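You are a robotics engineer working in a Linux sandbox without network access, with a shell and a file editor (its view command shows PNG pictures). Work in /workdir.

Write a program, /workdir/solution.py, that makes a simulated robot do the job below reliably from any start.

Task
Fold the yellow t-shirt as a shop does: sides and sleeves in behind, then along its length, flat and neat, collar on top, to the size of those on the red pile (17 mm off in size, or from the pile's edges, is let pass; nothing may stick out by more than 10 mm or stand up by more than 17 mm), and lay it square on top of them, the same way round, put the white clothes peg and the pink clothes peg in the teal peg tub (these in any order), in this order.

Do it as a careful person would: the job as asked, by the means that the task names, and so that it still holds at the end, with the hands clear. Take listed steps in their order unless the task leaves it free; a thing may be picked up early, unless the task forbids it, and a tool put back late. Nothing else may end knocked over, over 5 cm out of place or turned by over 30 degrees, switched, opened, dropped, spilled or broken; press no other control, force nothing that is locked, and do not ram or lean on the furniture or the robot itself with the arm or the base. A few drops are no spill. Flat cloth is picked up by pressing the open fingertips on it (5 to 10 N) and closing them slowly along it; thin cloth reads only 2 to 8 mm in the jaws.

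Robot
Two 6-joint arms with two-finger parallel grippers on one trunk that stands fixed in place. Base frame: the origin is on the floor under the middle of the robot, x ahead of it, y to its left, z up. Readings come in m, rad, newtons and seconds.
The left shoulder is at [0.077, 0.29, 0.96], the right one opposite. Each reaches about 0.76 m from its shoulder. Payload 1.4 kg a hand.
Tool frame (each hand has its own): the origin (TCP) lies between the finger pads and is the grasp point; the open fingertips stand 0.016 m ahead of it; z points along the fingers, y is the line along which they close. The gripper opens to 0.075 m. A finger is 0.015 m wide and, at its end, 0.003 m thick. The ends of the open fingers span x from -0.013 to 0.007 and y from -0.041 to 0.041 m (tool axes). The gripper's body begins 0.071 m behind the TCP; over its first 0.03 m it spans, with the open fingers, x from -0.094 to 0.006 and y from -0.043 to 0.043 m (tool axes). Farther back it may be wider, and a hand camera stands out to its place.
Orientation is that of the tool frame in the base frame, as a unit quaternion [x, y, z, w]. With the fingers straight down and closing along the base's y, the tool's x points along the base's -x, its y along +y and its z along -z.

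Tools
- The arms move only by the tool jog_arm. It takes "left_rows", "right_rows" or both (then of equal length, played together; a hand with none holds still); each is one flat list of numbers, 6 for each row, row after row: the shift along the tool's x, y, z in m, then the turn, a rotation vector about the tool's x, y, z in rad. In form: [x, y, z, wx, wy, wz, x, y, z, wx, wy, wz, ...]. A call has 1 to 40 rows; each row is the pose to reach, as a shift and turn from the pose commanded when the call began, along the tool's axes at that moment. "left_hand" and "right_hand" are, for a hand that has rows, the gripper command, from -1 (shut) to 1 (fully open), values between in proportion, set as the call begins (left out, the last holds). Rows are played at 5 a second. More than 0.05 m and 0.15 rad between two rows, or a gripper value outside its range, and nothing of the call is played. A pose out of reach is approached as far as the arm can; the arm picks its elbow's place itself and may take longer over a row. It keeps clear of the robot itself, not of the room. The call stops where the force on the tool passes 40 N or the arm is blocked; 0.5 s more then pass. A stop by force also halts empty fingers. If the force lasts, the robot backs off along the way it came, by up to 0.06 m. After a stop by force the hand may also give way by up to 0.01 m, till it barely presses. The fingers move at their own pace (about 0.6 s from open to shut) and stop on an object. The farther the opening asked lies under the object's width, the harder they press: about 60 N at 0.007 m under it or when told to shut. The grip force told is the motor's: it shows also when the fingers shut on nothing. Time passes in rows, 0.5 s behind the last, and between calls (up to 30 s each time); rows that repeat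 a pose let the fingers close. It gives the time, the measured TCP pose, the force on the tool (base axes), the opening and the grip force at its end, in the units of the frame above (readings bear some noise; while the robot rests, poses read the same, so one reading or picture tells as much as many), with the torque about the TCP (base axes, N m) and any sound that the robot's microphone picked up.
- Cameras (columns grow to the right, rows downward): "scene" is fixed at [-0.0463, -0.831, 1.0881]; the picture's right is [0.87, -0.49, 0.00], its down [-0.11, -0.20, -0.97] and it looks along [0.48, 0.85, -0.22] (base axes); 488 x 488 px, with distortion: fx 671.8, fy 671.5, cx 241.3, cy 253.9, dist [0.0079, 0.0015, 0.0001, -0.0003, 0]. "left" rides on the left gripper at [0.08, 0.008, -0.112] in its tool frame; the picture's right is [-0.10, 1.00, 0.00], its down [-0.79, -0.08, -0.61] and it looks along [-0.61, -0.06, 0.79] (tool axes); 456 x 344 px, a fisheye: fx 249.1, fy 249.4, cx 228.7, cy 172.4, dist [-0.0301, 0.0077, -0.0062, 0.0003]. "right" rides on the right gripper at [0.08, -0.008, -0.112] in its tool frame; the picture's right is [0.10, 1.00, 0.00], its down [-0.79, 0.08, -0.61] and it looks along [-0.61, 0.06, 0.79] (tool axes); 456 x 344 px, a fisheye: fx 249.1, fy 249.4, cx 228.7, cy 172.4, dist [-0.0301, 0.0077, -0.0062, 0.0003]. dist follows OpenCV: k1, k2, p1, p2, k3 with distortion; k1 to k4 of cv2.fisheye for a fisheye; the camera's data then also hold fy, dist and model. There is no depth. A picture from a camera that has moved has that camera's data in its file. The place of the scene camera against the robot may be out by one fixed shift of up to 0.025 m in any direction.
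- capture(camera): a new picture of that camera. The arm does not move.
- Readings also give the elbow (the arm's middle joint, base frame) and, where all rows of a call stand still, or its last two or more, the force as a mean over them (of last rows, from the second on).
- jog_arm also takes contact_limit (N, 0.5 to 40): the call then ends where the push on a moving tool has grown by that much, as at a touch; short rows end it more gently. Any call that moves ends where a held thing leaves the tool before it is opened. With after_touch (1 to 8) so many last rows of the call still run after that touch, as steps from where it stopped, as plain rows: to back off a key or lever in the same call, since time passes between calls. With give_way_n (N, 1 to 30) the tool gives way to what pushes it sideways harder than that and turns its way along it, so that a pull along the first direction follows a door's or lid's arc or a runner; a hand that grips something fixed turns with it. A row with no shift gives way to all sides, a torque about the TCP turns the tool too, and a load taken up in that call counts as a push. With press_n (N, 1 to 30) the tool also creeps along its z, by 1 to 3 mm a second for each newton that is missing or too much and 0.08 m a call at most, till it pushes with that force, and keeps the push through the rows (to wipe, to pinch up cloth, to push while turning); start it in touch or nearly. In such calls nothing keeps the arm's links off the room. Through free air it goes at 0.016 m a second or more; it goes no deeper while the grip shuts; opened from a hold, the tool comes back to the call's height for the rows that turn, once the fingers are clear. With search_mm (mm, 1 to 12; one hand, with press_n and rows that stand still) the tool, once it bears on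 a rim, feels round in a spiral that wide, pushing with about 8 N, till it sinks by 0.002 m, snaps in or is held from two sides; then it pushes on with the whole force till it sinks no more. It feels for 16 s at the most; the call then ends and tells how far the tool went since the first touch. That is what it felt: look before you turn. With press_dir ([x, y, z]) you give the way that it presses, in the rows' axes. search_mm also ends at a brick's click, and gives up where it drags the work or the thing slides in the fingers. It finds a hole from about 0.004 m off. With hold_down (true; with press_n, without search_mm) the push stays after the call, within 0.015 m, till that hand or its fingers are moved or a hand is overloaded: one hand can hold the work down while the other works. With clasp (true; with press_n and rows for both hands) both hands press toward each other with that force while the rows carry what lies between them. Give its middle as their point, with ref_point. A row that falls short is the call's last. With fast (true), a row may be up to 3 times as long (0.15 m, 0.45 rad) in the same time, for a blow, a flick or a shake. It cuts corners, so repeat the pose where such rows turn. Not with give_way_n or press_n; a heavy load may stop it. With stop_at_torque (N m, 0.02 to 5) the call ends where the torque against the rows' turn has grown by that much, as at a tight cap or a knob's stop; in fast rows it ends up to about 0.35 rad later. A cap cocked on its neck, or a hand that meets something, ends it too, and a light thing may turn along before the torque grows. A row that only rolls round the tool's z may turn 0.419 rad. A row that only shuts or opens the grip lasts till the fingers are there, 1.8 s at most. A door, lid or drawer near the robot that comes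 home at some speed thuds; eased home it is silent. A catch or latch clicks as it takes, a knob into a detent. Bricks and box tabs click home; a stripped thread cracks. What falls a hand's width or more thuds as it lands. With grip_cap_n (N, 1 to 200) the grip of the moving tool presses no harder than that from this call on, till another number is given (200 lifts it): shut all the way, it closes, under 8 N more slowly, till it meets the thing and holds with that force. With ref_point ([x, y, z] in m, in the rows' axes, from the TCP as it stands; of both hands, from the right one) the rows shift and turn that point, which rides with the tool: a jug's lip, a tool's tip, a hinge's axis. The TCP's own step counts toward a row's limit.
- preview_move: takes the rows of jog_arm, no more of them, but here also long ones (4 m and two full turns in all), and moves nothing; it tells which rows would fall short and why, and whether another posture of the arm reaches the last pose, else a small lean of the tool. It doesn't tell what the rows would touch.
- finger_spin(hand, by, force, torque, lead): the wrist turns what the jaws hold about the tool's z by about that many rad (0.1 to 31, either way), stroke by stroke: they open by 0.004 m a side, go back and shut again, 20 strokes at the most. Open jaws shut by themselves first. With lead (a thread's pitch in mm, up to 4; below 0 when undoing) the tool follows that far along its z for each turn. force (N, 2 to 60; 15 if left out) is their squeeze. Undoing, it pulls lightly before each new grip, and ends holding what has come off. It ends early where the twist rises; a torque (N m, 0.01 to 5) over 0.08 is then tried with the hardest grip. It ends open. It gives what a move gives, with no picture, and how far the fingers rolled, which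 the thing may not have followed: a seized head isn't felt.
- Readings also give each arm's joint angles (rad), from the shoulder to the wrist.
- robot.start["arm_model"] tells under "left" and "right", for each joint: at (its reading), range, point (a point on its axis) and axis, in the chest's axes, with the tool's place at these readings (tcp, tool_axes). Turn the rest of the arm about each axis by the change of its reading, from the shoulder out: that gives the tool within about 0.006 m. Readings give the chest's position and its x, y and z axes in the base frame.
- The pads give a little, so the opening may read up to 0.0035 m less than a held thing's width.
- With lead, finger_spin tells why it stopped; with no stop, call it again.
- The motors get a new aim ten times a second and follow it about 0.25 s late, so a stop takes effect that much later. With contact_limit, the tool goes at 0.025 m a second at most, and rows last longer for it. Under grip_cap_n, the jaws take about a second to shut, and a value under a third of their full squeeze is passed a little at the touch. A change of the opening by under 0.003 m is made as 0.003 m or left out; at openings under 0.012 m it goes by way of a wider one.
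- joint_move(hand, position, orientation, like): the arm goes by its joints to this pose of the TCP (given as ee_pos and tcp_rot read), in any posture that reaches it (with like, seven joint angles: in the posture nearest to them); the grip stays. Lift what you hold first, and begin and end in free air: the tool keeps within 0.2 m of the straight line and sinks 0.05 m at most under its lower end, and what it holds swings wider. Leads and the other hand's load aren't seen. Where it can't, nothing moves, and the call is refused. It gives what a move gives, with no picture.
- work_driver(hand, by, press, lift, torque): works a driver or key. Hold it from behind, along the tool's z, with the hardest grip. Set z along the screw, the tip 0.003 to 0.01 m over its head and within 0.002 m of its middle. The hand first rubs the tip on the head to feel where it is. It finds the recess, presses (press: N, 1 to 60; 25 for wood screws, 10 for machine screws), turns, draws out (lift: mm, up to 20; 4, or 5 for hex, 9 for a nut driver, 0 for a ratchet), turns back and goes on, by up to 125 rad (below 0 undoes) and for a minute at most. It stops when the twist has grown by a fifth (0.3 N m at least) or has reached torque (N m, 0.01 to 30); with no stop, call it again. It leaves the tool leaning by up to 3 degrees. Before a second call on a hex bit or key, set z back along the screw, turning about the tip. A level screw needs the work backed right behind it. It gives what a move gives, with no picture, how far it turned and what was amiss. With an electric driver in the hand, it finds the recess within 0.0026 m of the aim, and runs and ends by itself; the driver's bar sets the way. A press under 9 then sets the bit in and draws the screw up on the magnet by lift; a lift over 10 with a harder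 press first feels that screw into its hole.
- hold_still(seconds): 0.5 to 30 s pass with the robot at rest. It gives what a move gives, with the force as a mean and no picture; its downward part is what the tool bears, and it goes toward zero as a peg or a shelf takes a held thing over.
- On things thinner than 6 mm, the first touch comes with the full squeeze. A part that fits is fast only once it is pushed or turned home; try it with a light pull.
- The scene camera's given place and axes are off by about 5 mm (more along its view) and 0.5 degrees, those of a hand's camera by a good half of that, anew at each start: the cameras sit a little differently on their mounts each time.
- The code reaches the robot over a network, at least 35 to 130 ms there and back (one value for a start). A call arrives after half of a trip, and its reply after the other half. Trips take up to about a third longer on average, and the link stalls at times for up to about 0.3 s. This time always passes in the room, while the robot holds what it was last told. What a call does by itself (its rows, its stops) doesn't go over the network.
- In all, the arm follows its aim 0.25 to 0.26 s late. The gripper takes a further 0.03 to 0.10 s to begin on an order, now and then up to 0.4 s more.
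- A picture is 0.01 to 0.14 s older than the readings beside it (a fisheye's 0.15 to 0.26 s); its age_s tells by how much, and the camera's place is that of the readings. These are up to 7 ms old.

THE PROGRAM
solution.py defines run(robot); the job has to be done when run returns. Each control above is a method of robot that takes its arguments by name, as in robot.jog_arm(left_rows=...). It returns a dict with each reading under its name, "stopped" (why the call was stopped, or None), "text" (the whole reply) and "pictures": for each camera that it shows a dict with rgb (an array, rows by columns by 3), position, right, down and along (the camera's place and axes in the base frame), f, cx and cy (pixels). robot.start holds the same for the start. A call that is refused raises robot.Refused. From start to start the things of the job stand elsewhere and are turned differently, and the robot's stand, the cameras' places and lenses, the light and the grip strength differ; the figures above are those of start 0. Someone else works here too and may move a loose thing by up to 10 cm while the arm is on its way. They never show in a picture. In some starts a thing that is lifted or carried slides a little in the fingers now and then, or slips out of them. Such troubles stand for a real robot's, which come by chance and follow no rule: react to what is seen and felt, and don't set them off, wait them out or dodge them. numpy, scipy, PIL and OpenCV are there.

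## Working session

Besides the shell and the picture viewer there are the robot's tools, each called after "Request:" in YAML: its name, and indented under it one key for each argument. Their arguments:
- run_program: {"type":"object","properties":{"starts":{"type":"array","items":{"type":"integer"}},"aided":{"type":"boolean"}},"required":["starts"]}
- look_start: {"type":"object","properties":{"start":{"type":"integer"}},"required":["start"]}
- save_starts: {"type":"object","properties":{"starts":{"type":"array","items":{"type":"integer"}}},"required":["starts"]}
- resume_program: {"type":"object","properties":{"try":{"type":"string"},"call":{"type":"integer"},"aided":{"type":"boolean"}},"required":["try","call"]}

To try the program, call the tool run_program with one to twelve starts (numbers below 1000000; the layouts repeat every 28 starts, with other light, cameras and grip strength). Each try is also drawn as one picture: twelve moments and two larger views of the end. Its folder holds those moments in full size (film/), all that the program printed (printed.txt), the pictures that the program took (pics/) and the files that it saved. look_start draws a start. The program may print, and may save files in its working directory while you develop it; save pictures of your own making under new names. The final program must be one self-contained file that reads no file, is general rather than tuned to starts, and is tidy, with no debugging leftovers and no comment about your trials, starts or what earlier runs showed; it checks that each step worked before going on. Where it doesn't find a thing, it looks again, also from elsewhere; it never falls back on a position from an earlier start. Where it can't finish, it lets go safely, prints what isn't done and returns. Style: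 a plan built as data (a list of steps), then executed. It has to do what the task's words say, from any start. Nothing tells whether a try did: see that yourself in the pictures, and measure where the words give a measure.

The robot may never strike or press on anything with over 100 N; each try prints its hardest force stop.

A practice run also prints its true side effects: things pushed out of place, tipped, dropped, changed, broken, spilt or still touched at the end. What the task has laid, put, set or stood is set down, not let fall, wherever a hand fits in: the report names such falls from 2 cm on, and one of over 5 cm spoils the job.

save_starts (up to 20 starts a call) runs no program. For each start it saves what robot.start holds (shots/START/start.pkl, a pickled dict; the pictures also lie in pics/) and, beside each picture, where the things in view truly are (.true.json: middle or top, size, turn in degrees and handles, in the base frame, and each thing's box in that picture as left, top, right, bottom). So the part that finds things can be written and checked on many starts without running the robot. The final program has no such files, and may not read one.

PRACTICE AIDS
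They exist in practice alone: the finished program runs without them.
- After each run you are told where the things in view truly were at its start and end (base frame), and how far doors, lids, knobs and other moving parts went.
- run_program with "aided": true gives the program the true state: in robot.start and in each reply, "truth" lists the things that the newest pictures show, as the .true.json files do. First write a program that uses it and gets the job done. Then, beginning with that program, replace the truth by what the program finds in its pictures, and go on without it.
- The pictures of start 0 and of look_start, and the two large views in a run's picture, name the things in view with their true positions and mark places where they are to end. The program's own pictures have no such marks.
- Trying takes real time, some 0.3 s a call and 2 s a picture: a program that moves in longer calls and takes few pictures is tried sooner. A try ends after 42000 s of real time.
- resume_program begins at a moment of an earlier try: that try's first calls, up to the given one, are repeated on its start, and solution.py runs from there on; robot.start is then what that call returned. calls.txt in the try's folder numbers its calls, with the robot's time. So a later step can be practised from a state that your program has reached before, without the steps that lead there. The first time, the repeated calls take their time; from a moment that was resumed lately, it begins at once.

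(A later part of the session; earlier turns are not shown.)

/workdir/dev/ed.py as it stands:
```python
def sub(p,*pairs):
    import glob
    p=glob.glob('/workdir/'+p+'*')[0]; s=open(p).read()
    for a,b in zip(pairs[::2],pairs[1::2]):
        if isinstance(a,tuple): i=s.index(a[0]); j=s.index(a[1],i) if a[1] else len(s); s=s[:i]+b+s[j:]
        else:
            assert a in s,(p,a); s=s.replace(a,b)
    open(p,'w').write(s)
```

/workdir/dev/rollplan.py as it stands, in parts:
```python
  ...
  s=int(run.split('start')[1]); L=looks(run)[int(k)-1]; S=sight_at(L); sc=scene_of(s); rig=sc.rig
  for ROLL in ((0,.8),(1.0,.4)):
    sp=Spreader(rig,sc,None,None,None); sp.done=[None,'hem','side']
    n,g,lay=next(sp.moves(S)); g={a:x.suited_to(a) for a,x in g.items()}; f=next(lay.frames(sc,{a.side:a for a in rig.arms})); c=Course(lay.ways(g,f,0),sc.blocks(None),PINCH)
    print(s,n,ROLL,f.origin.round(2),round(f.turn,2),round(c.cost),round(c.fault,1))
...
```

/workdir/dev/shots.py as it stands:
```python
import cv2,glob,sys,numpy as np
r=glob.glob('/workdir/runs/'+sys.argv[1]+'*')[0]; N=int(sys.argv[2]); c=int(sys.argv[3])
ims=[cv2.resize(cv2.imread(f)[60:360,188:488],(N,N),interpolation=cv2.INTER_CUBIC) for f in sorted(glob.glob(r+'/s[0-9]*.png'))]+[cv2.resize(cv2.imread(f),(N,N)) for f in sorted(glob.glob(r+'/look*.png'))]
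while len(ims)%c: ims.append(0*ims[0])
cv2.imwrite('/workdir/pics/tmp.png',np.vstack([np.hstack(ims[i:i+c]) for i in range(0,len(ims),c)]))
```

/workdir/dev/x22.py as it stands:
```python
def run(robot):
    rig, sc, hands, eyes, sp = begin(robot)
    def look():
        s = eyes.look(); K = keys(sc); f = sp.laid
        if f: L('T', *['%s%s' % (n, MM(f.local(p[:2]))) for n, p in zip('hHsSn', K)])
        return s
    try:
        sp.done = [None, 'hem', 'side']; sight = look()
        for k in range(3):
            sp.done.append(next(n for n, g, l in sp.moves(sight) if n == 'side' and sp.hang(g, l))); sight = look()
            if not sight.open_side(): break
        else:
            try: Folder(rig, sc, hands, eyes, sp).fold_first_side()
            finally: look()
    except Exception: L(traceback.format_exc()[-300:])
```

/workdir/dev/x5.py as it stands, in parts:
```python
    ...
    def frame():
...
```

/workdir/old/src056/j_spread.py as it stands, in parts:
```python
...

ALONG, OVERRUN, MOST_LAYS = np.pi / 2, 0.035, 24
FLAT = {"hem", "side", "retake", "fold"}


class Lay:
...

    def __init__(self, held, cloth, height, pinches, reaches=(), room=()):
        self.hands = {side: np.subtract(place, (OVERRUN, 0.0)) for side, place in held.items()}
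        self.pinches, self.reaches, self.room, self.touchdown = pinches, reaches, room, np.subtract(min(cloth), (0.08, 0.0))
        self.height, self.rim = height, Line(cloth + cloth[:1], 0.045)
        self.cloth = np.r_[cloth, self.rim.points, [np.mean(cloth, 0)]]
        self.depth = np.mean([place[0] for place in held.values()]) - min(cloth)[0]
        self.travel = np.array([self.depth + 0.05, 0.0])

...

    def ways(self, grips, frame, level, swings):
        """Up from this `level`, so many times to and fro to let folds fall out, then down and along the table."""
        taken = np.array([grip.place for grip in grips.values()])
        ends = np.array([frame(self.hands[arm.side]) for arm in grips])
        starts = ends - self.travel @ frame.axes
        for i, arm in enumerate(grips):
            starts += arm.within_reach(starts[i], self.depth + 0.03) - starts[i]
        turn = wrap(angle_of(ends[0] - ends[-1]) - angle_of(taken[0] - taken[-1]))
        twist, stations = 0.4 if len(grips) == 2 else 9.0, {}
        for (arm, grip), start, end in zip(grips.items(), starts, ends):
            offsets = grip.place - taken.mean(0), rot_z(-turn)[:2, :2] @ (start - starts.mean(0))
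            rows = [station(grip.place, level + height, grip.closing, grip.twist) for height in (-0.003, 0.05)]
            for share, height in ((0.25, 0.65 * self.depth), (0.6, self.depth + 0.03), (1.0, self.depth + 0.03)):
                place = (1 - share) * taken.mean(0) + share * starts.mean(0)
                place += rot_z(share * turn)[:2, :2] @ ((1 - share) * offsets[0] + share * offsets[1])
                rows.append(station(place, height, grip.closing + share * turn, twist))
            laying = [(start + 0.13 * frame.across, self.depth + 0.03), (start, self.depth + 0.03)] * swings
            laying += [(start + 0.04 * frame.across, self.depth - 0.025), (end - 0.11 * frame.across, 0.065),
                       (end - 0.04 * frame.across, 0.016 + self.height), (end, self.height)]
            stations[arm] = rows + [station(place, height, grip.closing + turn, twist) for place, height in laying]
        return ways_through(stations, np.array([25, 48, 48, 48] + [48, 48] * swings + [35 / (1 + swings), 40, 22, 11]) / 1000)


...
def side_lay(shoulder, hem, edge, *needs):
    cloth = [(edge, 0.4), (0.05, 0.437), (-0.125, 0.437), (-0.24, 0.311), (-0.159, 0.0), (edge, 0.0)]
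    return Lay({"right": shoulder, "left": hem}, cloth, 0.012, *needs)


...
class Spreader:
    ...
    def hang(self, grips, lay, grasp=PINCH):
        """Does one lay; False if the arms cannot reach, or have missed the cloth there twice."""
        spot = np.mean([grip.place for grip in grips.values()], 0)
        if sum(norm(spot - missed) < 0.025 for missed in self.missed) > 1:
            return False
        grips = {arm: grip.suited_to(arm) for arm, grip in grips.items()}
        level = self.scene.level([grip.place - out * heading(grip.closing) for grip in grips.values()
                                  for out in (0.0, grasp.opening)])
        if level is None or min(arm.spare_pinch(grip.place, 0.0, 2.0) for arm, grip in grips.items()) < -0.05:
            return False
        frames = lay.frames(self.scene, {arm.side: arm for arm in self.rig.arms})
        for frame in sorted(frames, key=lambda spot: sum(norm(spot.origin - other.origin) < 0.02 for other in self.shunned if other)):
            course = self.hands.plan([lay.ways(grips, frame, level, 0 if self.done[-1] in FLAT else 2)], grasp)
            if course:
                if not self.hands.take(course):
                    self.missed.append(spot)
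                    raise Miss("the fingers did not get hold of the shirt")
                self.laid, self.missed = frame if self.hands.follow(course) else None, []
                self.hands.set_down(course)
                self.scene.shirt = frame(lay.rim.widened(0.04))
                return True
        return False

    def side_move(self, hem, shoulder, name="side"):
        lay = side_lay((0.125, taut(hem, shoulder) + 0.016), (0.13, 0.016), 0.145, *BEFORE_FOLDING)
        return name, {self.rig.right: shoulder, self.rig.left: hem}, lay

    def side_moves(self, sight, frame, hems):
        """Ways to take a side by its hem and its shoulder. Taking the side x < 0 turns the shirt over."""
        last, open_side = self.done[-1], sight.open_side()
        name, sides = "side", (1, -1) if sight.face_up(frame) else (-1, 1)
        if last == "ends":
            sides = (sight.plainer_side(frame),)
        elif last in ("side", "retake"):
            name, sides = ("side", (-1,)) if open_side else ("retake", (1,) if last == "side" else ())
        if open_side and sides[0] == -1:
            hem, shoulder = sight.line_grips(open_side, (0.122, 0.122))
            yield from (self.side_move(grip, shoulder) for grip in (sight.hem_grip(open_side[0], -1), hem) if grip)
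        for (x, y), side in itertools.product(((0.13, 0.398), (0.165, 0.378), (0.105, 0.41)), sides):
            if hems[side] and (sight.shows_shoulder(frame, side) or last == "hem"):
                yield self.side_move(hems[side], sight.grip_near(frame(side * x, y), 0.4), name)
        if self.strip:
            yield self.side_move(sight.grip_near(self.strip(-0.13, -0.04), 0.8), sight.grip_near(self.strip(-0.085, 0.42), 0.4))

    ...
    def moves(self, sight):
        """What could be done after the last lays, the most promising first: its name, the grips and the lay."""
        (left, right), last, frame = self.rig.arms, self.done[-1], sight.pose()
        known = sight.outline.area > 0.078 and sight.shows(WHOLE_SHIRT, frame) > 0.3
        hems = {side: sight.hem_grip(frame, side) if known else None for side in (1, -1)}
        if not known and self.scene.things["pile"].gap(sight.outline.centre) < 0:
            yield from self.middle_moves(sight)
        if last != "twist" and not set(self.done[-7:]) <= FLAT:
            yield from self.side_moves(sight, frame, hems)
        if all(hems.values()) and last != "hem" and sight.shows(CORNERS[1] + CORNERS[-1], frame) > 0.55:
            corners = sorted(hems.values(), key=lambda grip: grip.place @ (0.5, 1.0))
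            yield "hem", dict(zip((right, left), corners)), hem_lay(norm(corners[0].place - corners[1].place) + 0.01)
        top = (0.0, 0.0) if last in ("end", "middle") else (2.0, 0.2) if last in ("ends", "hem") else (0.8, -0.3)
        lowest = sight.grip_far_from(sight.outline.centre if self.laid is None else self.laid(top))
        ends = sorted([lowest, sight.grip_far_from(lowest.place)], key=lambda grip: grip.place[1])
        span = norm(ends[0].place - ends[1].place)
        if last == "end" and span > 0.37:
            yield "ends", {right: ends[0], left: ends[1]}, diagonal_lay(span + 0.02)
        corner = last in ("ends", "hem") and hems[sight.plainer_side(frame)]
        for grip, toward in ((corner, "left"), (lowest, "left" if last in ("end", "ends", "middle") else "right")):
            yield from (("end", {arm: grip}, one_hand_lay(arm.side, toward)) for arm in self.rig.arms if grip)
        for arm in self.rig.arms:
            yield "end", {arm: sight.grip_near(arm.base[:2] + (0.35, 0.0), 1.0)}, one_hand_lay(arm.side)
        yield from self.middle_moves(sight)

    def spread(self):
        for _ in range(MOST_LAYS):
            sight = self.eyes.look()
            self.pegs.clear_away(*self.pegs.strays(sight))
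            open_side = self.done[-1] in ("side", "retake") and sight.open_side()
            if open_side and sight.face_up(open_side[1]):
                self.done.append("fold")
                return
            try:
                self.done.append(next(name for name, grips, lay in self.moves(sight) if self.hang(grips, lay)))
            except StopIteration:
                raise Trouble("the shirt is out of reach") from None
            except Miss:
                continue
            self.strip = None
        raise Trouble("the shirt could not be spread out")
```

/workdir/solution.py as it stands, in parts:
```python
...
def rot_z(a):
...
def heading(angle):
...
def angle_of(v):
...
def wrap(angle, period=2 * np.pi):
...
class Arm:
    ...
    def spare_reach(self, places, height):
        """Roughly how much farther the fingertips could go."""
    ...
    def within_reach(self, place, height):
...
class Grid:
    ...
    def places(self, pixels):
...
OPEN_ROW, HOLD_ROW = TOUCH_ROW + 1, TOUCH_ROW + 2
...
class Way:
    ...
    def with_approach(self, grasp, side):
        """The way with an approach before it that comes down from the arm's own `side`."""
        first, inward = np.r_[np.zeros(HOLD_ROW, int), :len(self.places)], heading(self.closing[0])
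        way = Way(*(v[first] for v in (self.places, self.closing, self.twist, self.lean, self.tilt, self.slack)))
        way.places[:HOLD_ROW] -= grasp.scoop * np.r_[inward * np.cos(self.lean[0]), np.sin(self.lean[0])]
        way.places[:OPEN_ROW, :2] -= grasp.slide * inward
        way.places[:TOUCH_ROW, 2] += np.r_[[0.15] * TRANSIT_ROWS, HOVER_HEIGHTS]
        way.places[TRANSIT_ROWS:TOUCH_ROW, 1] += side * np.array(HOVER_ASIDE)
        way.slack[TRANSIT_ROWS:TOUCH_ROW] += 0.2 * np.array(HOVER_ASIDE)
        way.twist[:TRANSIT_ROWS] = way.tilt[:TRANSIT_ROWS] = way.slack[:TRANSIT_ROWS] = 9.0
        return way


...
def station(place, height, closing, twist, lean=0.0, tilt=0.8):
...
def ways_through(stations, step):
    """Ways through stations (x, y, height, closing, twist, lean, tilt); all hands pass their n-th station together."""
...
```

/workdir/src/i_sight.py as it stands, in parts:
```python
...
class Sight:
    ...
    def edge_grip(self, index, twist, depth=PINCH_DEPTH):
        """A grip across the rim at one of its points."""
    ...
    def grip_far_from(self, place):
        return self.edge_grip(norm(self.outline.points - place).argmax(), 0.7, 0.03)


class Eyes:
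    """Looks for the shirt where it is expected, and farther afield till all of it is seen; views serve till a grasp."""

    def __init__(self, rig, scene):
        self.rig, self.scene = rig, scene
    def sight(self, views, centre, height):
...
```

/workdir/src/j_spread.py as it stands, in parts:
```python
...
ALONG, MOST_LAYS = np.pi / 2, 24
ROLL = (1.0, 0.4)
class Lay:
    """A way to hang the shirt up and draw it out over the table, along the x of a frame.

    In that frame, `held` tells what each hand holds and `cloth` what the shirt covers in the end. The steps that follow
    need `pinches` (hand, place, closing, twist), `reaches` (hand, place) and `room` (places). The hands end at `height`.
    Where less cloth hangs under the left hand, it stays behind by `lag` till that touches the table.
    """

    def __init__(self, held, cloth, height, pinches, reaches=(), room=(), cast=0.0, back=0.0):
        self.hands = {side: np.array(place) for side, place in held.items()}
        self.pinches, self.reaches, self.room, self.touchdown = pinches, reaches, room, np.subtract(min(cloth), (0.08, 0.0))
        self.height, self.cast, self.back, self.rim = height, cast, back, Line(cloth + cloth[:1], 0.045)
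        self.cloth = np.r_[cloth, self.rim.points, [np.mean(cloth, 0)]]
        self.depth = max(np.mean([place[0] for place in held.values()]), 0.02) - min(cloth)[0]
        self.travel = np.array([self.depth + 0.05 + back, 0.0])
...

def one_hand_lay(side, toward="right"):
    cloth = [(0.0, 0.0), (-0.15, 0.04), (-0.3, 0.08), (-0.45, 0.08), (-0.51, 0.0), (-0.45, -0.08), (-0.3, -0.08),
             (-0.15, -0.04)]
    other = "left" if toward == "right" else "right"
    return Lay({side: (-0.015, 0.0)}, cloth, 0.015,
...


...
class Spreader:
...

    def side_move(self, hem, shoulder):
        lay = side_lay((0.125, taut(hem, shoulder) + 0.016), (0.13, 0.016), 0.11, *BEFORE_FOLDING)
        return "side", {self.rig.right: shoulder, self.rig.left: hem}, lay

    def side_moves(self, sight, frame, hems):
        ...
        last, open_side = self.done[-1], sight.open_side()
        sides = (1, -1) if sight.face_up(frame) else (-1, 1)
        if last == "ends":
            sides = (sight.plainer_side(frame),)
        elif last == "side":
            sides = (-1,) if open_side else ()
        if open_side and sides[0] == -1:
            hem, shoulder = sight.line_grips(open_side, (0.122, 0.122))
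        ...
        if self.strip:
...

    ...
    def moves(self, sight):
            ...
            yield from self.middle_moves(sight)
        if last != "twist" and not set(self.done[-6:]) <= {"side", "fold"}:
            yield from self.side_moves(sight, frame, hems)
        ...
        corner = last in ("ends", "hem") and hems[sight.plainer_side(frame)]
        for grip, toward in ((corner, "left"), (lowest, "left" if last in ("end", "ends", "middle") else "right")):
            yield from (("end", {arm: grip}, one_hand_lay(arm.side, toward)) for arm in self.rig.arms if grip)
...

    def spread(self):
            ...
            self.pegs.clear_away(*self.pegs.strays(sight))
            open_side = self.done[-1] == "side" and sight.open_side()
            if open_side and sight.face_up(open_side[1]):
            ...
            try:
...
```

```bash
cd /workdir && python3 - <<'E'
exec(open('dev/ed.py').read())
sub('src/e','''        way.places[:HOLD_ROW] -= grasp.scoop''','''        way.pointing = self.pointing[first]
        way.places[:HOLD_ROW] -= grasp.scoop''')
E
python3 dev/rollplan.py 064_start320:1 056_start313:9 056_start314:23;  cat src/[a-y]_*.py dev/hooks.py dev/spyon.py dev/spyshirt.py dev/x21.py dev/x22.py > solution.py
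```

```text
320 side (0, 0.8) [0.46 0.52] 2.96 213 2.5
   r [-60 -40 -61] [-83 -52  -8] [-60 -46 -56] [ -9 -34 -89] [ 27 -35 -86] [  2 -31 -91] y [ 52 -84  13] [ 54 -81  19] [ 42 -75  50]
   l [-66   1 -76] [-90  -5 -44] [-55  -5 -85] [  0   2 -99] [ 11   6 -98] [  2   2 -99] y [-24 -94  23] [-32 -56  76] [-61 -77 -15]
320 side (1.0, 0.4) [0.46 0.52] 2.96 259 2.5
   r [-60 -40 -61] [-85 -49  -7] [-85 -21 -41] [-26 -24 -89] [ 25 -28 -90] [ -5 -23 -94] y [ 52 -84  13] [ 51 -83  20] [ 12 -90  39]
   l [-66   0 -77] [-90  -6 -44] [-85   3 -55] [-79   3 -63] [-78   0 -64] [-80   6 -62] y [-24 -93  23] [-34 -48  80] [-46 -67  57]
313 side (0, 0.8) [0.55 0.6 ] 2.48 360 7.0
   r [-31 -41 -80] [-25 -79 -47] [  2 -58 -74] [ 67 -35 -59] [ 95 -11 -23] [ 82 -27 -44] y [-51  79 -31] [-46  53 -70] [-15  44 -88]
   l [-44 -18 -87] [-48 -75 -43] [-24 -61 -74] [  8 -35 -93] [ 14 -28 -94] [  9 -29 -95] y [ 12  95 -27] [ 15  41 -89] [ 52  83 -16]
313 side (1.0, 0.4) [0.55 0.6 ] 2.48 538 7.0
   r [-28 -41 -81] [-30 -81 -40] [-52 -63 -51] [ 62 -37 -62] [ 95 -10 -24] [ 75 -30 -53] y [-51  79 -32] [-44  50 -74] [-15  46 -87]
   l [-44 -18 -87] [-58 -73 -32] [-80 -27 -52] [-73 -23 -62] [-70 -27 -65] [-65 -24 -70] y [ 15  94 -29] [ 13  30 -94] [ 33  67 -66]
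314 side (0, 0.8) [0.49 0.32] 3.12 152 1.6
   r [-72   0 -66] [-94  -2 -28] [-74  -8 -64] [-14  -1 -98] [  5   2 -99] [ -3   0 -99] y [ -8 -98  13] [ -1 -98  16] [ -8 -99   0]
   l [-64  25 -65] [-82  39 -32] [-61  24 -68] [ -1   4 -99] [ 17  -1 -99] [  4  -1 -99] y [-44 -88  12] [-48 -84  22] [-57 -81  -3]
314 side (1.0, 0.4) [0.49 0.32] 3.12 144 1.7
   r [-72   0 -66] [-94  -2 -28] [-88   0 -44] [-77   7 -62] [-76   7 -64] [-77   9 -61] y [ -8 -98  13] [ -2 -97  21] [  0 -99  -9]
   l [-64  25 -65] [-84  33 -34] [-85   3 -43] [-75  -3 -59] [-70  -4 -64] [-72  -3 -62] y [-45 -88  13] [-46 -80  36] [-44 -71  54]
```

Request:
resume_program:
  try: "061_start320"
  call: 216
  aided: true

```text
start 320: the program ran to its end; ended at 418 s after 65 calls; force stops 0; side effects: none; picture: runs/065_start320/film.png
truly, at the start (base frame, m): yellow t-shirt middle [0.492, 0.261, 0.766], its own corners (two of the hem, then the upper outer ends) [[0.511, 0.261, 0.741], [0.46, 0.304, 0.741], [0.427, 0.33, 0.745], [0.579, 0.215, 0.741]], the middle of its top edge [0.453, 0.369, 0.741], 24% lying open; white clothes peg middle [0.396, 0.067, 0.748], turned 21.0 degrees; teal peg tub top [0.37, -0.201, 0.744], turned -126.0 degrees; pink clothes peg middle [0.365, -0.018, 0.748], turned -23.0 degrees; teal peg tub middle [0.37, -0.201, 0.76], turned -126.0 degrees
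truly, at the end (base frame, m): yellow t-shirt middle [0.403, 0.311, 0.746], its own corners (two of the hem, then the upper outer ends) [[0.567, 0.492, 0.742], [0.364, 0.556, 0.749], [0.367, 0.209, 0.746], [0.582, 0.17, 0.742]], the middle of its top edge [0.331, 0.127, 0.742], 74% lying open; white clothes peg middle [0.581, -0.216, 0.748], turned 32.0 degrees; teal peg tub top [0.37, -0.201, 0.744], turned -126.0 degrees; pink clothes peg middle [0.48, -0.224, 0.748], turned -107.0 degrees; folded red t-shirt middle [0.626, -0.048, 0.771], turned -96.0 degrees; folded red t-shirt middle [0.624, -0.05, 0.75], turned -99.0 degrees; teal peg tub middle [0.37, -0.201, 0.76], turned -126.0 degrees
```

```bash
cd /workdir; grep " T \|Trace\|Err\|Troub\|course\|strip\| lay" runs/065_start320/log.txt | cut -c1-260; python3 dev/shots.py 065 300 6
```

```text
[11|317|c11]   lay [0.462, 0.525] 2.96
[15|321|c12]   course rl 46 258 2.4 
[163|350|c29] T h[-124, 31] H[94, 9] s[21, 324] S[-174, 359] n[77, 424]
[165|350|c29]   lay [0.462, 0.525] 2.96
[169|355|c30]   course rl 47 215 1.9 
[284|384|c47] T h[93, 5] H[-98, 10] s[-173, 340] S[46, 337] n[56, 418]
[286|384|c47]   lay [0.462, 0.525] 2.96
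[289|388|c48]   course rl 47 212 1.9 
[385|418|c65] T h[-110, 32] H[101, 0] s[43, 343] S[-175, 348] n[66, 429]
```

View /workdir/pics/tmp.png

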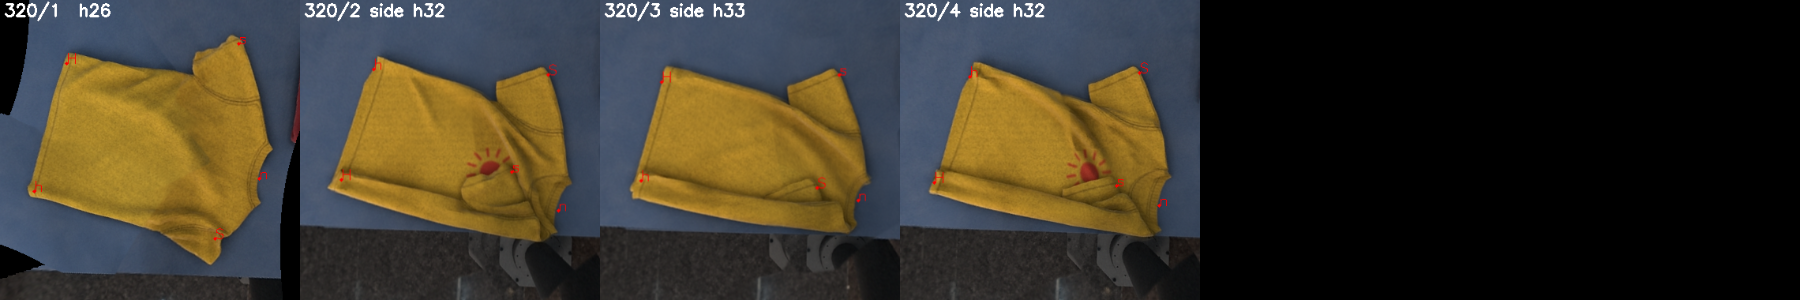

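```bash
cd /workdir && cp old/src056/j_spread.py src/j_spread.py && python3 - <<'E'
exec(open('dev/ed.py').read())
sub('src/j','FLAT = {"hem", "side", "retake", "fold"}\n','',
('    def ways(self, grips, frame, level, swings)','def one_hand_lay'),
'''    def descent(self, arm, start, frame, turned_over):
        """Where a hand goes first on its way down, from its start: along, aside, its height, and its twist."""
        return [(0.0, 0.0, self.depth + 0.03, 0.0)] * 2 + [(0.04, 0.0, self.depth - 0.025, 0.0)] * 2

    def ways(self, grips, frame, level, middle):
        """Up from this `level`, where the shirt has its `middle`, then down and along the table."""
        taken = np.array([grip.place for grip in grips.values()])
        ends = np.array([frame(self.hands[arm.side]) for arm in grips])
        starts = ends - self.travel @ frame.axes
        for i, arm in enumerate(grips):
            starts += arm.within_reach(starts[i], self.depth + 0.03) - starts[i]
        turn = wrap(angle_of(ends[0] - ends[-1]) - angle_of(taken[0] - taken[-1]))
        over = (middle - taken.mean(0)) @ heading(frame.turn - turn) > 0
        twist, stations, tops = 0.4 if len(grips) == 2 else 9.0, {}, starts + self.cast * frame.across
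        for (arm, grip), start, end in zip(grips.items(), starts, ends):
            offsets = grip.place - taken.mean(0), rot_z(-turn)[:2, :2] @ (start - starts.mean(0))
            swivel = SWIVEL * (self.cast and over and arm.side == "right")
            lag = (self.cast and not over and arm.side == "left") * np.clip(arm.spare_reach(start + 0.14 * frame.across, self.depth - 0.13) - 0.015, 0, 0.15)
            rows = [station(grip.place, level + height, grip.closing, grip.twist) for height in (-0.003, 0.05)]
            for share, height in ((0.25, 0.65 * self.depth), (0.6, self.depth + 0.03), (1.0, self.depth + 0.035)):
                place = (1 - share) * taken.mean(0) + share * tops.mean(0)
                place += rot_z(share * turn)[:2, :2] @ ((1 - share) * offsets[0] + share * offsets[1])
                rows.append(station(place, height, grip.closing + share * (turn + swivel), twist))
            laying = [(start, self.depth + 0.015, 1), (start + (0.04 - 0.3 * lag) * frame.across, self.depth - 0.03, 1),
                      (start + (0.14 - lag, 1.3 * lag**2) @ frame.axes, self.depth - 0.13, 1), (end - 0.11 * frame.across, 0.065, 1),
                      (end - 0.04 * frame.across, 0.016 + self.height, 0.7), (end, self.height, 0)]
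            stations[arm] = rows + [station(place, height, grip.closing + turn + share * swivel, twist, *(ROLL if swivel else ())) for place, height, share in laying]
        ways = ways_through(stations, np.array([25, 48, 48, 48, 48, 40, 40, 40, 22, 11]) / 1000)
        for way in ways.values():
            way.pointing[:, :2] = -np.outer(np.sin(way.lean), frame.across)
        return ways


''','class Lay:','ROLL, SWIVEL = (0.0, 0.8), 1.1\nclass Lay:',
'lay.ways(grips, frame, level, 0 if self.done[-1] in FLAT else 2)','lay.ways(grips, frame, level, self.scene.shirt.mean(0))',
'def __init__(self, held, cloth, height, pinches, reaches=(), room=()):','def __init__(self, held, cloth, height, pinches, reaches=(), room=(), cast=0.0):',
'self.height, self.rim = height, Line','self.height, self.cast, self.rim = height, cast, Line',
'cloth, 0.012, *needs)','cloth, 0.012, *needs, cast=0.12)',
'def side_move(self, hem, shoulder, name="side"):','def side_move(self, hem, shoulder):','return name, {self.rig.right: shoulder','return "side", {self.rig.right: shoulder',
'name, sides = "side", (1, -1) if','sides = (1, -1) if',
'''        elif last in ("side", "retake"):
            name, sides = ("side", (-1,)) if open_side else ("retake", (1,) if last == "side" else ())
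''','''        elif last == "side":
            sides = (-1,) if open_side else ()
''',
', 0.4), name)',', 0.4))','not set(self.done[-7:]) <= FLAT','not set(self.done[-6:]) <= {"side", "fold"}','self.done[-1] in ("side", "retake") and','self.done[-1] == "side" and')
E
cat src/[a-y]_*.py dev/hooks.py dev/spyon.py dev/spyshirt.py dev/x21.py dev/x22.py > solution.py; sed -i 's/lay.ways(g,f,0)/lay.ways(g,f,0,S.outline.centre)/' dev/rollplan.py; python3 dev/rollplan.py 064_start320:1 056_start313:9 056_start314:23 | grep -v "^   l"
```

```text
320 side (0, 0.8) [0.52 0.52] 2.88 229 2.5
   r [-56 -45 -61] [-39 -91  -1] [-14 -76 -55] [-11 -49 -80] [-17 -42 -84] [-20 -36 -86] y [ 59 -79  12] [ 92 -36  -8] [ 84 -51  13]
320 side (1.0, 0.4) [0.52 0.52] 2.88 249 2.5
   r [-56 -45 -61] [-56 -80  -5] [-82 -29 -43] [-75 -27 -56] [-67 -27 -65] [-53 -29 -75] y [ 59 -79  12] [ 70 -42 -56] [ 73 -50 -45]
313 side (0, 0.8) [0.55 0.6 ] 2.4 894 11.6
   r [-22 -53 -75] [  1 -91 -30] [ 10 -63 -68] [ 54 -54 -56] [ 79 -42 -36] [ 75 -31 -52] y [ 57 -70  40] [95 -8 29] [57 49 64]
313 side (1.0, 0.4) [0.55 0.6 ] 2.4 1268 12.8
   r [  0 -55 -77] [  0 -89 -34] [  5 -58 -73] [ 47 -55 -61] [ 69 -49 -45] [ 75 -31 -51] y [ 49 -67  54] [99 -4 10] [70 57 40]
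314 side (0, 0.8) [0.52 0.31] 3.12 168 1.5
   r [-72  -1 -66] [-82 -54 -14] [-47 -49 -69] [-15 -17 -96] [ -7  -9 -98] [  1  -6 -99] y [ -6 -98  13] [ 55 -82  -6] [ 41 -90   7]
314 side (1.0, 0.4) [0.52 0.31] 3.12 158 1.5
   r [-72  -1 -66] [-85 -46 -18] [-83   0 -52] [-78   8 -60] [-79   9 -58] [-81  12 -56] y [ -6 -98  12] [ 50 -77 -37] [ 34 -74 -56]
```

Request:
resume_program:
  try: "061_start320"
  call: 216
  aided: true

```text
start 320: the program ran to its end; ended at 409 s after 59 calls; force stops 0; side effects: none; picture: runs/066_start320/film.png
truly, at the start (base frame, m): yellow t-shirt middle [0.492, 0.261, 0.766], its own corners (two of the hem, then the upper outer ends) [[0.511, 0.261, 0.741], [0.46, 0.304, 0.741], [0.427, 0.33, 0.745], [0.579, 0.215, 0.741]], the middle of its top edge [0.453, 0.369, 0.741], 24% lying open; white clothes peg middle [0.396, 0.067, 0.748], turned 21.0 degrees; teal peg tub top [0.37, -0.201, 0.744], turned -126.0 degrees; pink clothes peg middle [0.365, -0.018, 0.748], turned -23.0 degrees; teal peg tub middle [0.37, -0.201, 0.76], turned -126.0 degrees
truly, at the end (base frame, m): yellow t-shirt middle [0.481, 0.312, 0.747], its own corners (two of the hem, then the upper outer ends) [[0.588, 0.475, 0.742], [0.444, 0.546, 0.746], [0.446, 0.195, 0.757], [0.646, 0.195, 0.745]], the middle of its top edge [0.419, 0.14, 0.742], 74% lying open; white clothes peg middle [0.581, -0.216, 0.748], turned 32.0 degrees; teal peg tub top [0.37, -0.201, 0.744], turned -126.0 degrees; pink clothes peg middle [0.48, -0.224, 0.748], turned -107.0 degrees; teal peg tub middle [0.37, -0.201, 0.76], turned -126.0 degrees
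```

```bash
cd /workdir; grep " T \|Trace\|Err\|Troub\|course\|strip\| lay" runs/066_start320/log.txt | cut -c1-260; python3 dev/shots.py 066 300 6
```

```text
[11|317|c11]   lay [0.525, 0.525] 2.88
[14|321|c12]   course rl 47 229 2.4 
[94|347|c27] T h[-140, 14] H[108, 15] s[-24, 321] S[-219, 347] n[30, 426]
[97|347|c27]   lay [0.525, 0.525] 2.88
[99|352|c28]   course rl 48 208 1.6 
[193|378|c43] T h[116, 17] H[-53, 20] s[-217, 318] S[-3, 345] n[9, 425]
[195|378|c43]   lay [0.525, 0.525] 2.88
[198|382|c44]   course rl 47 195 1.5 
[288|409|c59] T h[-76, 51] H[81, 16] s[-4, 356] S[-198, 309] n[10, 416]
```

View /workdir/pics/tmp.png

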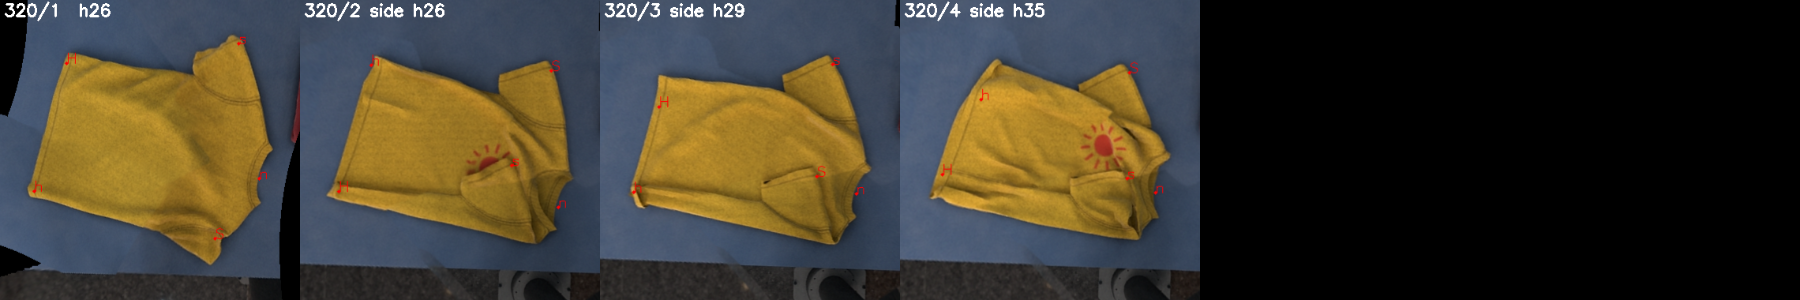

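```bash
cd /workdir && sed -i 's/^ROLL, SWIVEL = .*/ROLL, SWIVEL = (1.25, 0.25), 0.01/' src/j_spread.py && sed -i 's/for k in range(3)/for k in range(1)/' dev/x22.py; cat src/[a-y]_*.py dev/hooks.py dev/spyon.py dev/spyshirt.py dev/x21.py dev/x22.py > solution.py; sed -i 's/((0,.8),(1.0,.4))/((1.25,.25),)/' dev/rollplan.py; python3 dev/rollplan.py 064_start320:1 056_start313:9 056_start314:23 | grep -v "^   l"
```

```text
320 side (1.25, 0.25) [0.52 0.52] 2.88 260 2.5
   r [-56 -45 -61] [-83 -51  -9] [-95 -13 -22] [-92 -13 -34] [-78 -21 -56] [-54 -27 -76] y [ 58 -79  13] [ 50 -79  33] [ 53 -78 -32]
313 side (1.25, 0.25) [0.55 0.6 ] 2.4 898 7.0
   r [-24 -43 -81] [-17 -82 -45] [-64 -64 -35] [ 39 -43 -75] [ 76 -24 -55] [ 91  -7 -36] y [-56  75 -32] [-46  47 -74] [-15  76 -62]
314 side (1.25, 0.25) [0.52 0.31] 3.12 154 1.5
   r [-72   0 -66] [-94  -2 -29] [-95   1 -26] [-90   5 -39] [-86   7 -47] [-84  10 -52] y [ -8 -98  13] [ -3 -97  22] [ 11 -93 -32]
```

Request:
resume_program:
  try: "061_start320"
  call: 216
  aided: true

```text
start 320: the program ran to its end; ended at 382 s after 45 calls; force stops 0; side effects: none; picture: runs/067_start320/film.png
truly, at the start (base frame, m): yellow t-shirt middle [0.492, 0.261, 0.766], its own corners (two of the hem, then the upper outer ends) [[0.511, 0.261, 0.741], [0.46, 0.304, 0.741], [0.427, 0.33, 0.745], [0.579, 0.215, 0.741]], the middle of its top edge [0.453, 0.369, 0.741], 24% lying open; white clothes peg middle [0.396, 0.067, 0.748], turned 21.0 degrees; teal peg tub top [0.37, -0.201, 0.744], turned -126.0 degrees; pink clothes peg middle [0.365, -0.018, 0.748], turned -23.0 degrees; teal peg tub middle [0.37, -0.201, 0.76], turned -126.0 degrees
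truly, at the end (base frame, m): yellow t-shirt middle [0.412, 0.332, 0.746], its own corners (two of the hem, then the upper outer ends) [[0.355, 0.536, 0.746], [0.513, 0.528, 0.748], [0.615, 0.214, 0.741], [0.415, 0.222, 0.747]], the middle of its top edge [0.369, 0.149, 0.742], 72% lying open; white clothes peg middle [0.581, -0.216, 0.748], turned 32.0 degrees; teal peg tub top [0.37, -0.201, 0.744], turned -126.0 degrees; pink clothes peg middle [0.48, -0.224, 0.748], turned -107.0 degrees; folded red t-shirt middle [0.626, -0.048, 0.771], turned -96.0 degrees; folded red t-shirt middle [0.624, -0.05, 0.75], turned -99.0 degrees; teal peg tub middle [0.37, -0.201, 0.76], turned -126.0 degrees
```

```bash
cd /workdir; grep " T \|Trace\|Err\|Troub\|course\|strip\| lay" runs/067_start320/log.txt | cut -c1-260; python3 dev/shots.py 067 380 3
```

```text
[10|317|c11]   lay [0.525, 0.525] 2.88
[13|321|c12]   course rl 46 258 2.4 
[96|348|c27] T h[-132, 9] H[109, 16] s[-21, 331] S[-223, 334] n[19, 424]
[99|348|c27]   lay [0.425, 0.538] 3.04
[102|352|c28]   course lr 45 229 2.0 
[192|382|c45]   strip [[-153, -157, -160, -195, -232, -206], [86, 86, 87, 87, 83, 96]] 0.4245 collar [0.008, 0.401] hem [-0.145, 0.004] tip [-0.236, 0.317] [0.401, 0.539] 3.0707
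[193|382|c45] T h[69, 22] H[-89, 17] s[-215, 323] S[-15, 330] n[26, 406]
```

View /workdir/pics/tmp.png

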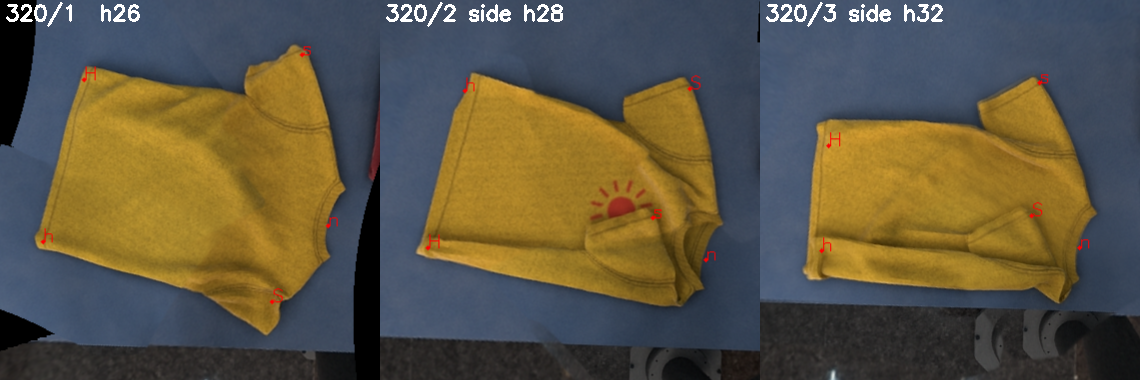

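```bash
cd /workdir && cp old/src056/e_planner.py src/ && python3 - <<'E'
exec(open('dev/ed.py').read())
sub('src/j',('ROLL, SWIVEL','class Lay:'),'',('    def descent(','    def ways('),'',
('        over = (middle','def one_hand_lay'),
'''        turned_over = (middle - taken.mean(0)) @ heading(frame.turn - turn) > 0
        top, twist, stations = starts.mean(0) + CAST * self.by_side * frame.across, 0.4 if len(grips) == 2 else 9.0, {}
        for (arm, grip), start, end in zip(grips.items(), starts, ends):
            offsets = grip.place - taken.mean(0), rot_z(-turn)[:2, :2] @ (start - starts.mean(0))
            rows = [station(grip.place, level + height, grip.closing, grip.twist) for height in (-0.003, 0.05)]
            for share, height in ((0.25, 0.65 * self.depth), (0.6, self.depth + 0.03), (1.0, self.depth + 0.035)):
                place = (1 - share) * taken.mean(0) + share * top
                place += rot_z(share * turn)[:2, :2] @ ((1 - share) * offsets[0] + share * offsets[1])
                rows.append(station(place, height, grip.closing + share * turn, twist))
            most_lag = (0.06 if turned_over else 0.15) * (self.by_side and arm.side == "left")
            lag = np.clip(arm.spare_reach(start + 0.14 * frame.across, self.depth - 0.13) - 0.015, 0, most_lag)
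            laying = [(start, self.depth + 0.015), (start + (0.04 - 0.3 * lag) * frame.across, self.depth - 0.03),
                      (start + (0.14 - lag, 1.3 * lag**2) @ frame.axes, self.depth - 0.13), (end - 0.11 * frame.across, 0.065),
                      (end - 0.04 * frame.across, 0.016 + self.height), (end, self.height)]
            stations[arm] = rows + [station(place, height, grip.closing + turn, twist) for place, height in laying]
        return ways_through(stations, np.array([25, 48, 48, 48, 48, 40, 40, 40, 22, 11]) / 1000)


''','cast=0.0)','by_side=False)','self.height, self.cast, self.rim = height, cast,','self.height, self.by_side, self.rim = height, by_side,','cast=0.12','by_side=True',
'ALONG, OVERRUN, MOST_LAYS = np.pi / 2, 0.035, 24','ALONG, OVERRUN, CAST, MOST_LAYS = np.pi / 2, 0.035, 0.12, 24',
'''The hands end at `height`.
''','''The hands end at `height`.
    A shirt that hangs `by_side` is cast outward as the sleeve lands, and the left hand lags till the hem has landed too.
''',
'''        for grip, toward in ((corner, "left"),''','''        if self.done[-6:] == ["end", "ends"] * 3 and self.done.count("ends") % 2:
            corner, lowest = None, sight.grip_beyond(lowest.place, *(self.laid or frame)([(0.0, 0.0), (0.0, 0.48)]))
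        for grip, toward in ((corner, "left"),''')
sub('src/i','''0.7, 0.03)
''','''0.7, 0.03)

    def grip_beyond(self, *corners):
        """A grip at the tip that stands out farthest from this polygon."""
        depths = [cv2.pointPolygonTest(np.float32(corners), point, True) for point in self.outline.points]
        return self.edge_grip(np.argmin(depths), 0.7, 0.03)
''')
E
sed -n 140,168p runs/056_start310/log.txt | cut -c1-170; cat src/m_pegs.py
```

```text
[2324|625|c371]   course l 73 78 1.0 
[2384|632|c376]   pinch True [3.8] [[2.0, 10.0, 7.0]]
[2503|645|c378]   follow True [3.4] [[1.0, -2.0, 3.0]]
[2503|645|c378]   open from [3.4]
[2525|655|c386] look 16 end 0.053 [0.352, 0.44] h46
[2525|655|c386]   pose [0.271, 0.485] 4.72  [0.0, 0.14, 0.11, 0.37]
[2525|655|c386]  try ends [0.359, 0.247] [0.338, 0.621]
[2527|655|c386]   lay [0.575, 0.162] 0.24
[2531|661|c387]   course rl 58 117 1.3 
[2579|668|c392]   pinch True [2.8, 2.0] [[2.0, -7.0, 5.0], [3.0, 6.0, 6.0]]
[2677|678|c394]   follow True [2.8, 1.9] [[-3.0, -2.0, -0.0], [-1.0, -0.0, 1.0]]
[2677|678|c394]   open from [2.8, 1.9]
[2710|690|c403] look 17 ends 0.079 [0.432, 0.367] h41
[2710|690|c403]   pose [0.311, 0.436] 4.45  [0.0, 0.42, 0.21, 0.43]
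[2711|690|c403]  try hem [0.298, 0.302] [0.382, 0.552]
[2712|690|c403]   lay [0.262, 0.462] 2.56
[2715|695|c404]   course rl 68 380 1.5 
[2766|702|c409]   pinch True [2.3, 2.0] [[-9.0, -3.0, 5.0], [-2.0, 7.0, 5.0]]
[2893|714|c411]   follow True [2.2, 1.9] [[2.0, -1.0, 1.0], [2.0, 0.0, 3.0]]
[2893|714|c411]   open from [2.2, 1.9]
[2920|728|c420] look 18 hem 0.142 [0.445, 0.341] h56
[2934|746|c432]   at pink peg [0.421, 0.108] -1.46
[2935|748|c433]   course r 25 56 1.0 
[2972|755|c438]    !! jog_arm ['heard: thud']
[2972|755|c438]   open from [1.6]
[2988|758|c440]   pinch False [0.0] [[-2.0, -21.0, 112.0]]
[3018|796|c468] PRINT spread the shirt: the pink peg is not to be seen
[3018|796|c468] STEP spread the shirt
[3026|805|c475] look 19 the_shirt 0.144 [0.445, 0.339] h56
# ---------------------------------------------------------------- the pegs

PEG_GRASP = Grasp(0.045, 0.0, 0.006, 0.03)


class Pegs:
    """Moves the clothes pegs out of the shirt's way, and later into their tub."""

    def __init__(self, rig, scene, hands):
        self.rig, self.scene, self.hands = rig, scene, hands
        self.parked = dict.fromkeys(PEGS, False)

    def ways(self, arm, peg, place, turn, height):
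        """The way of a peg to this place, no higher than the things between require."""
        swing = arm.bearing(place) - arm.bearing(peg.centre)
        places = np.linspace(peg.centre, place, 12)
        closings = peg.turn + np.pi / 2 + np.linspace(0, swing + wrap(turn - peg.turn - swing, np.pi), len(places))
        heights = 0.025 + np.max([np.interp(block.gap(places), (0.045, 0.1), (block.top - TABLE, 0))
                                  for block in self.scene.blocks()], 0)
        stops = [(peg.centre, 0.0, closings[0], 0.06), *zip(places, heights, closings, np.linspace(0.3, 0.15, len(places))),
                 (place, height, closings[-1], 0.1)]
        return ways_through({arm: [station(*stop, tilt=0.4) for stop in stops]}, np.r_[0.02, [0.03] * 11, 0.013])

    def shift(self, name, options, may_lower=lambda view: True):
        """Takes the peg along the first of the ways that can be followed; True if it was set down at its end."""
        hands = self.hands
        course = hands.plan(options, PEG_GRASP, name)
        if course is None:
            raise Trouble(f"the {name} is out of reach")
        if not hands.take(course):
            return False
        arm, places = course.arms[0], course.ways[0].places
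        overhead = np.flatnonzero(norm(places[:, :2] - places[-1, :2]) < 0.001)[0]
        arrived = hands.follow(course, overhead) and may_lower(self.rig.snap(arm)) and hands.follow(course)
        if not arrived and arm.width > HOLDS_CLOTH:
            hands.advance(course, HOLD_ROW)
        self.scene.survey.places[name] = arm.pose()[0][:2]
        hands.let_go([arm], PEG_GRASP.release)
        return arrived

    def intrusion(self, places):
        """How far these places lie within the part of the table that the shirt needs."""
        along = left_of(heading(self.scene.survey.table[0]))
        return (places - self.scene.pile.origin) @ along

    def parking(self, name, peg):
        """Ways to free spots beside the pile or the tub."""
        scene = self.scene
        spots = scene.spots(0.01, np.arange(0, np.pi, 0.2))
        spots = spots[(self.intrusion(spots.origin) < 0.2) & (scene.survey.margin(spots.origin) > 0.03)]
        rim = ((-0.04, 0), (0.04, 0), (0, -0.035), (0, 0.035), (0, 0), *itertools.product((-0.03, 0.03), (-0.015, 0.015)))
        room = np.min([scene.room(spots(x, y), name) for x, y in rim], 0)
        cost = worry(-self.intrusion(spots.origin), 0.04) + worry(room - 0.012, 0.008)
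        for arm in self.rig.by_distance(scene.things["tub"].centre):
            reach = arm.spare_pinch(spots.origin, spots.turn + np.pi / 2, 0.0)
            costs = np.where((room > 0.004) & (reach > 0), cost + worry(reach - 0.02, 0.01), np.inf)
            for _ in range(4):
                if np.isfinite(costs).any():
                    spot = spots[costs.argmin()]
                    costs[(norm(spots.origin - spot.origin) < 0.03) & (abs(spots.turn - spot.turn) < 0.7)] = np.inf
                    yield self.ways(arm, peg, spot.origin, spot.turn, 0.002)

    def park(self, name):
        for _ in range(5):
            peg = self.scene.locate(name)
            if self.intrusion(peg.centre) < (0.1 if self.parked[name] else 0.0):
                return
            self.parked[name] = self.shift(name, self.parking(name, peg))
        raise Trouble(f"the {name} could not be moved aside")

    def clear_away(self, *names):
        """Lays these pegs down where the shirt will not sweep over them."""
        for name in names:
            self.park(name)

    def strays(self, sight):
        """The pegs that are seen beside the shirt, and not where they were."""
        things, margin = self.scene.things, self.scene.survey.margin
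        return [name for name, seen in sight.pegs.items() if 150 < np.sum(
            (np.minimum(things[name].gap(seen), margin(seen)) > 0.015) & (self.scene.gap(seen, *SIZES) > 0.03))]

    def contents(self, tub):
        """Where in the tub the pegs that it holds are seen."""
        grid = Grid(tub.centre, 0.07, 0.001)
        view = next(self.rig.look_round(self.rig.by_distance(tub.centre)[0], disc(tub.centre, 0.07), 1))
        colours, places = Colours(rectify(view, grid, 0.015)[0]), grid.all_places()
        found = {name: places[colours.in_tub[name] & (tub.gap(places) < -0.004)] for name in PEGS}
        return {name: seen.mean(0) for name, seen in found.items() if len(seen) > 150}

    def into_tub(self, peg, tub, contents):
        """Ways into the emptier half of the tub, the deepest first."""
        inside = Frame(tub.centre, tub.turn)
        half = inside(0.0, -np.copysign(0.01, sum(inside.local(place)[1] for place in contents.values())))
        for height in (0.01, 0.02, 0.035, 0.05):
            for arm in self.rig.by_distance(tub.centre):
                nearer = inside(np.clip(inside.local(arm.base[:2]), [-0.012, -0.008], [0.012, 0.008]))
                for place in (half, nearer):
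                    yield self.ways(arm, peg, place, tub.turn, height)

    def tub_is_below(self, view):
        tub = self.scene.things["tub"]
        around = on_plane(disc(tub.centre, 0.06), 0.03)
        at = np.clip(view.pixels(around[tub.gap(around[:, :2]) < 0]), 0, [455, 343]).astype(int)[:, ::-1]
        seen = clear_pixels(view.arm.side, False)[tuple(at.T)]
        return seen.sum() < 8 or Colours(view.image()).table[tuple(at[seen].T)].mean() < 0.3

    def put_in_tub(self, name):
        for _ in range(6):
            tub = self.scene.locate("tub")
            contents = self.contents(tub)
            if name in contents:
                del self.scene.things[name]
                return
            self.shift(name, self.into_tub(self.scene.locate(name), tub, contents), self.tub_is_below)
        raise Trouble(f"the {name} could not be put into the tub")
```

```bash
cd /workdir && python3 dev/seq.py 056 260 7 310:13-19 314:4-7 314:11-20 314:25-30 2>&1 | tail -3;  grep -n "PRINT\|!!" runs/056_start314/log.txt | cut -c1-300 | head -30
```

```text
68:[1027|334|c224]    !! jog_arm ['stopped in row 10 (left hand): the held thing left the tool; the commanded pose is now the measured one'] [-0.4, 0.8, -0.9] [0.5, 0.48, 0.0, 2.09, -0.16, 1.68, -1.32]
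72:[1038|341|c229] PRINT fold in the second sleeve: the shirt slipped out of the fingers
129:[1734|525|c336]    !! jog_arm ['left hand out of reach, approached as far as the arm can: row 2 (row 2: the arm would meet the other arm; short by 0.005 m and 0.14 rad)', 'right hand out of reach, approached as far as the arm can: row 2 (row 2: the arm would meet the other arm; short by 0.003 m 
134:[1766|532|c342] PRINT fold it along its length: the fingers did not get hold of the shirt
143:[1808|550|c355]    !! jog_arm ['left hand out of reach, approached as far as the arm can: row 2 (row 2: the arm would meet the other arm; short by 0.007 m and 0.209 rad)', 'right hand out of reach, approached as far as the arm can: row 2 (row 2: the arm would meet the other arm; short by 0.004 m
148:[1859|557|c361] PRINT fold it along its length: the fingers did not get hold of the shirt
161:[2034|590|c383] PRINT fold it along its length: the folded shirt is not of the pile's size
252:[3619|931|c562]    !! jog_arm ['the right forearm leant on something, up to 7 N']
253:[3638|932|c563]    !! jog_arm ['the right forearm leant on something, up to 19 N']
261:[3802|949|c572] PRINT fold it along its length: the folded shirt is not of the pile's size
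286:[4337|1048|c621] PRINT wall
```

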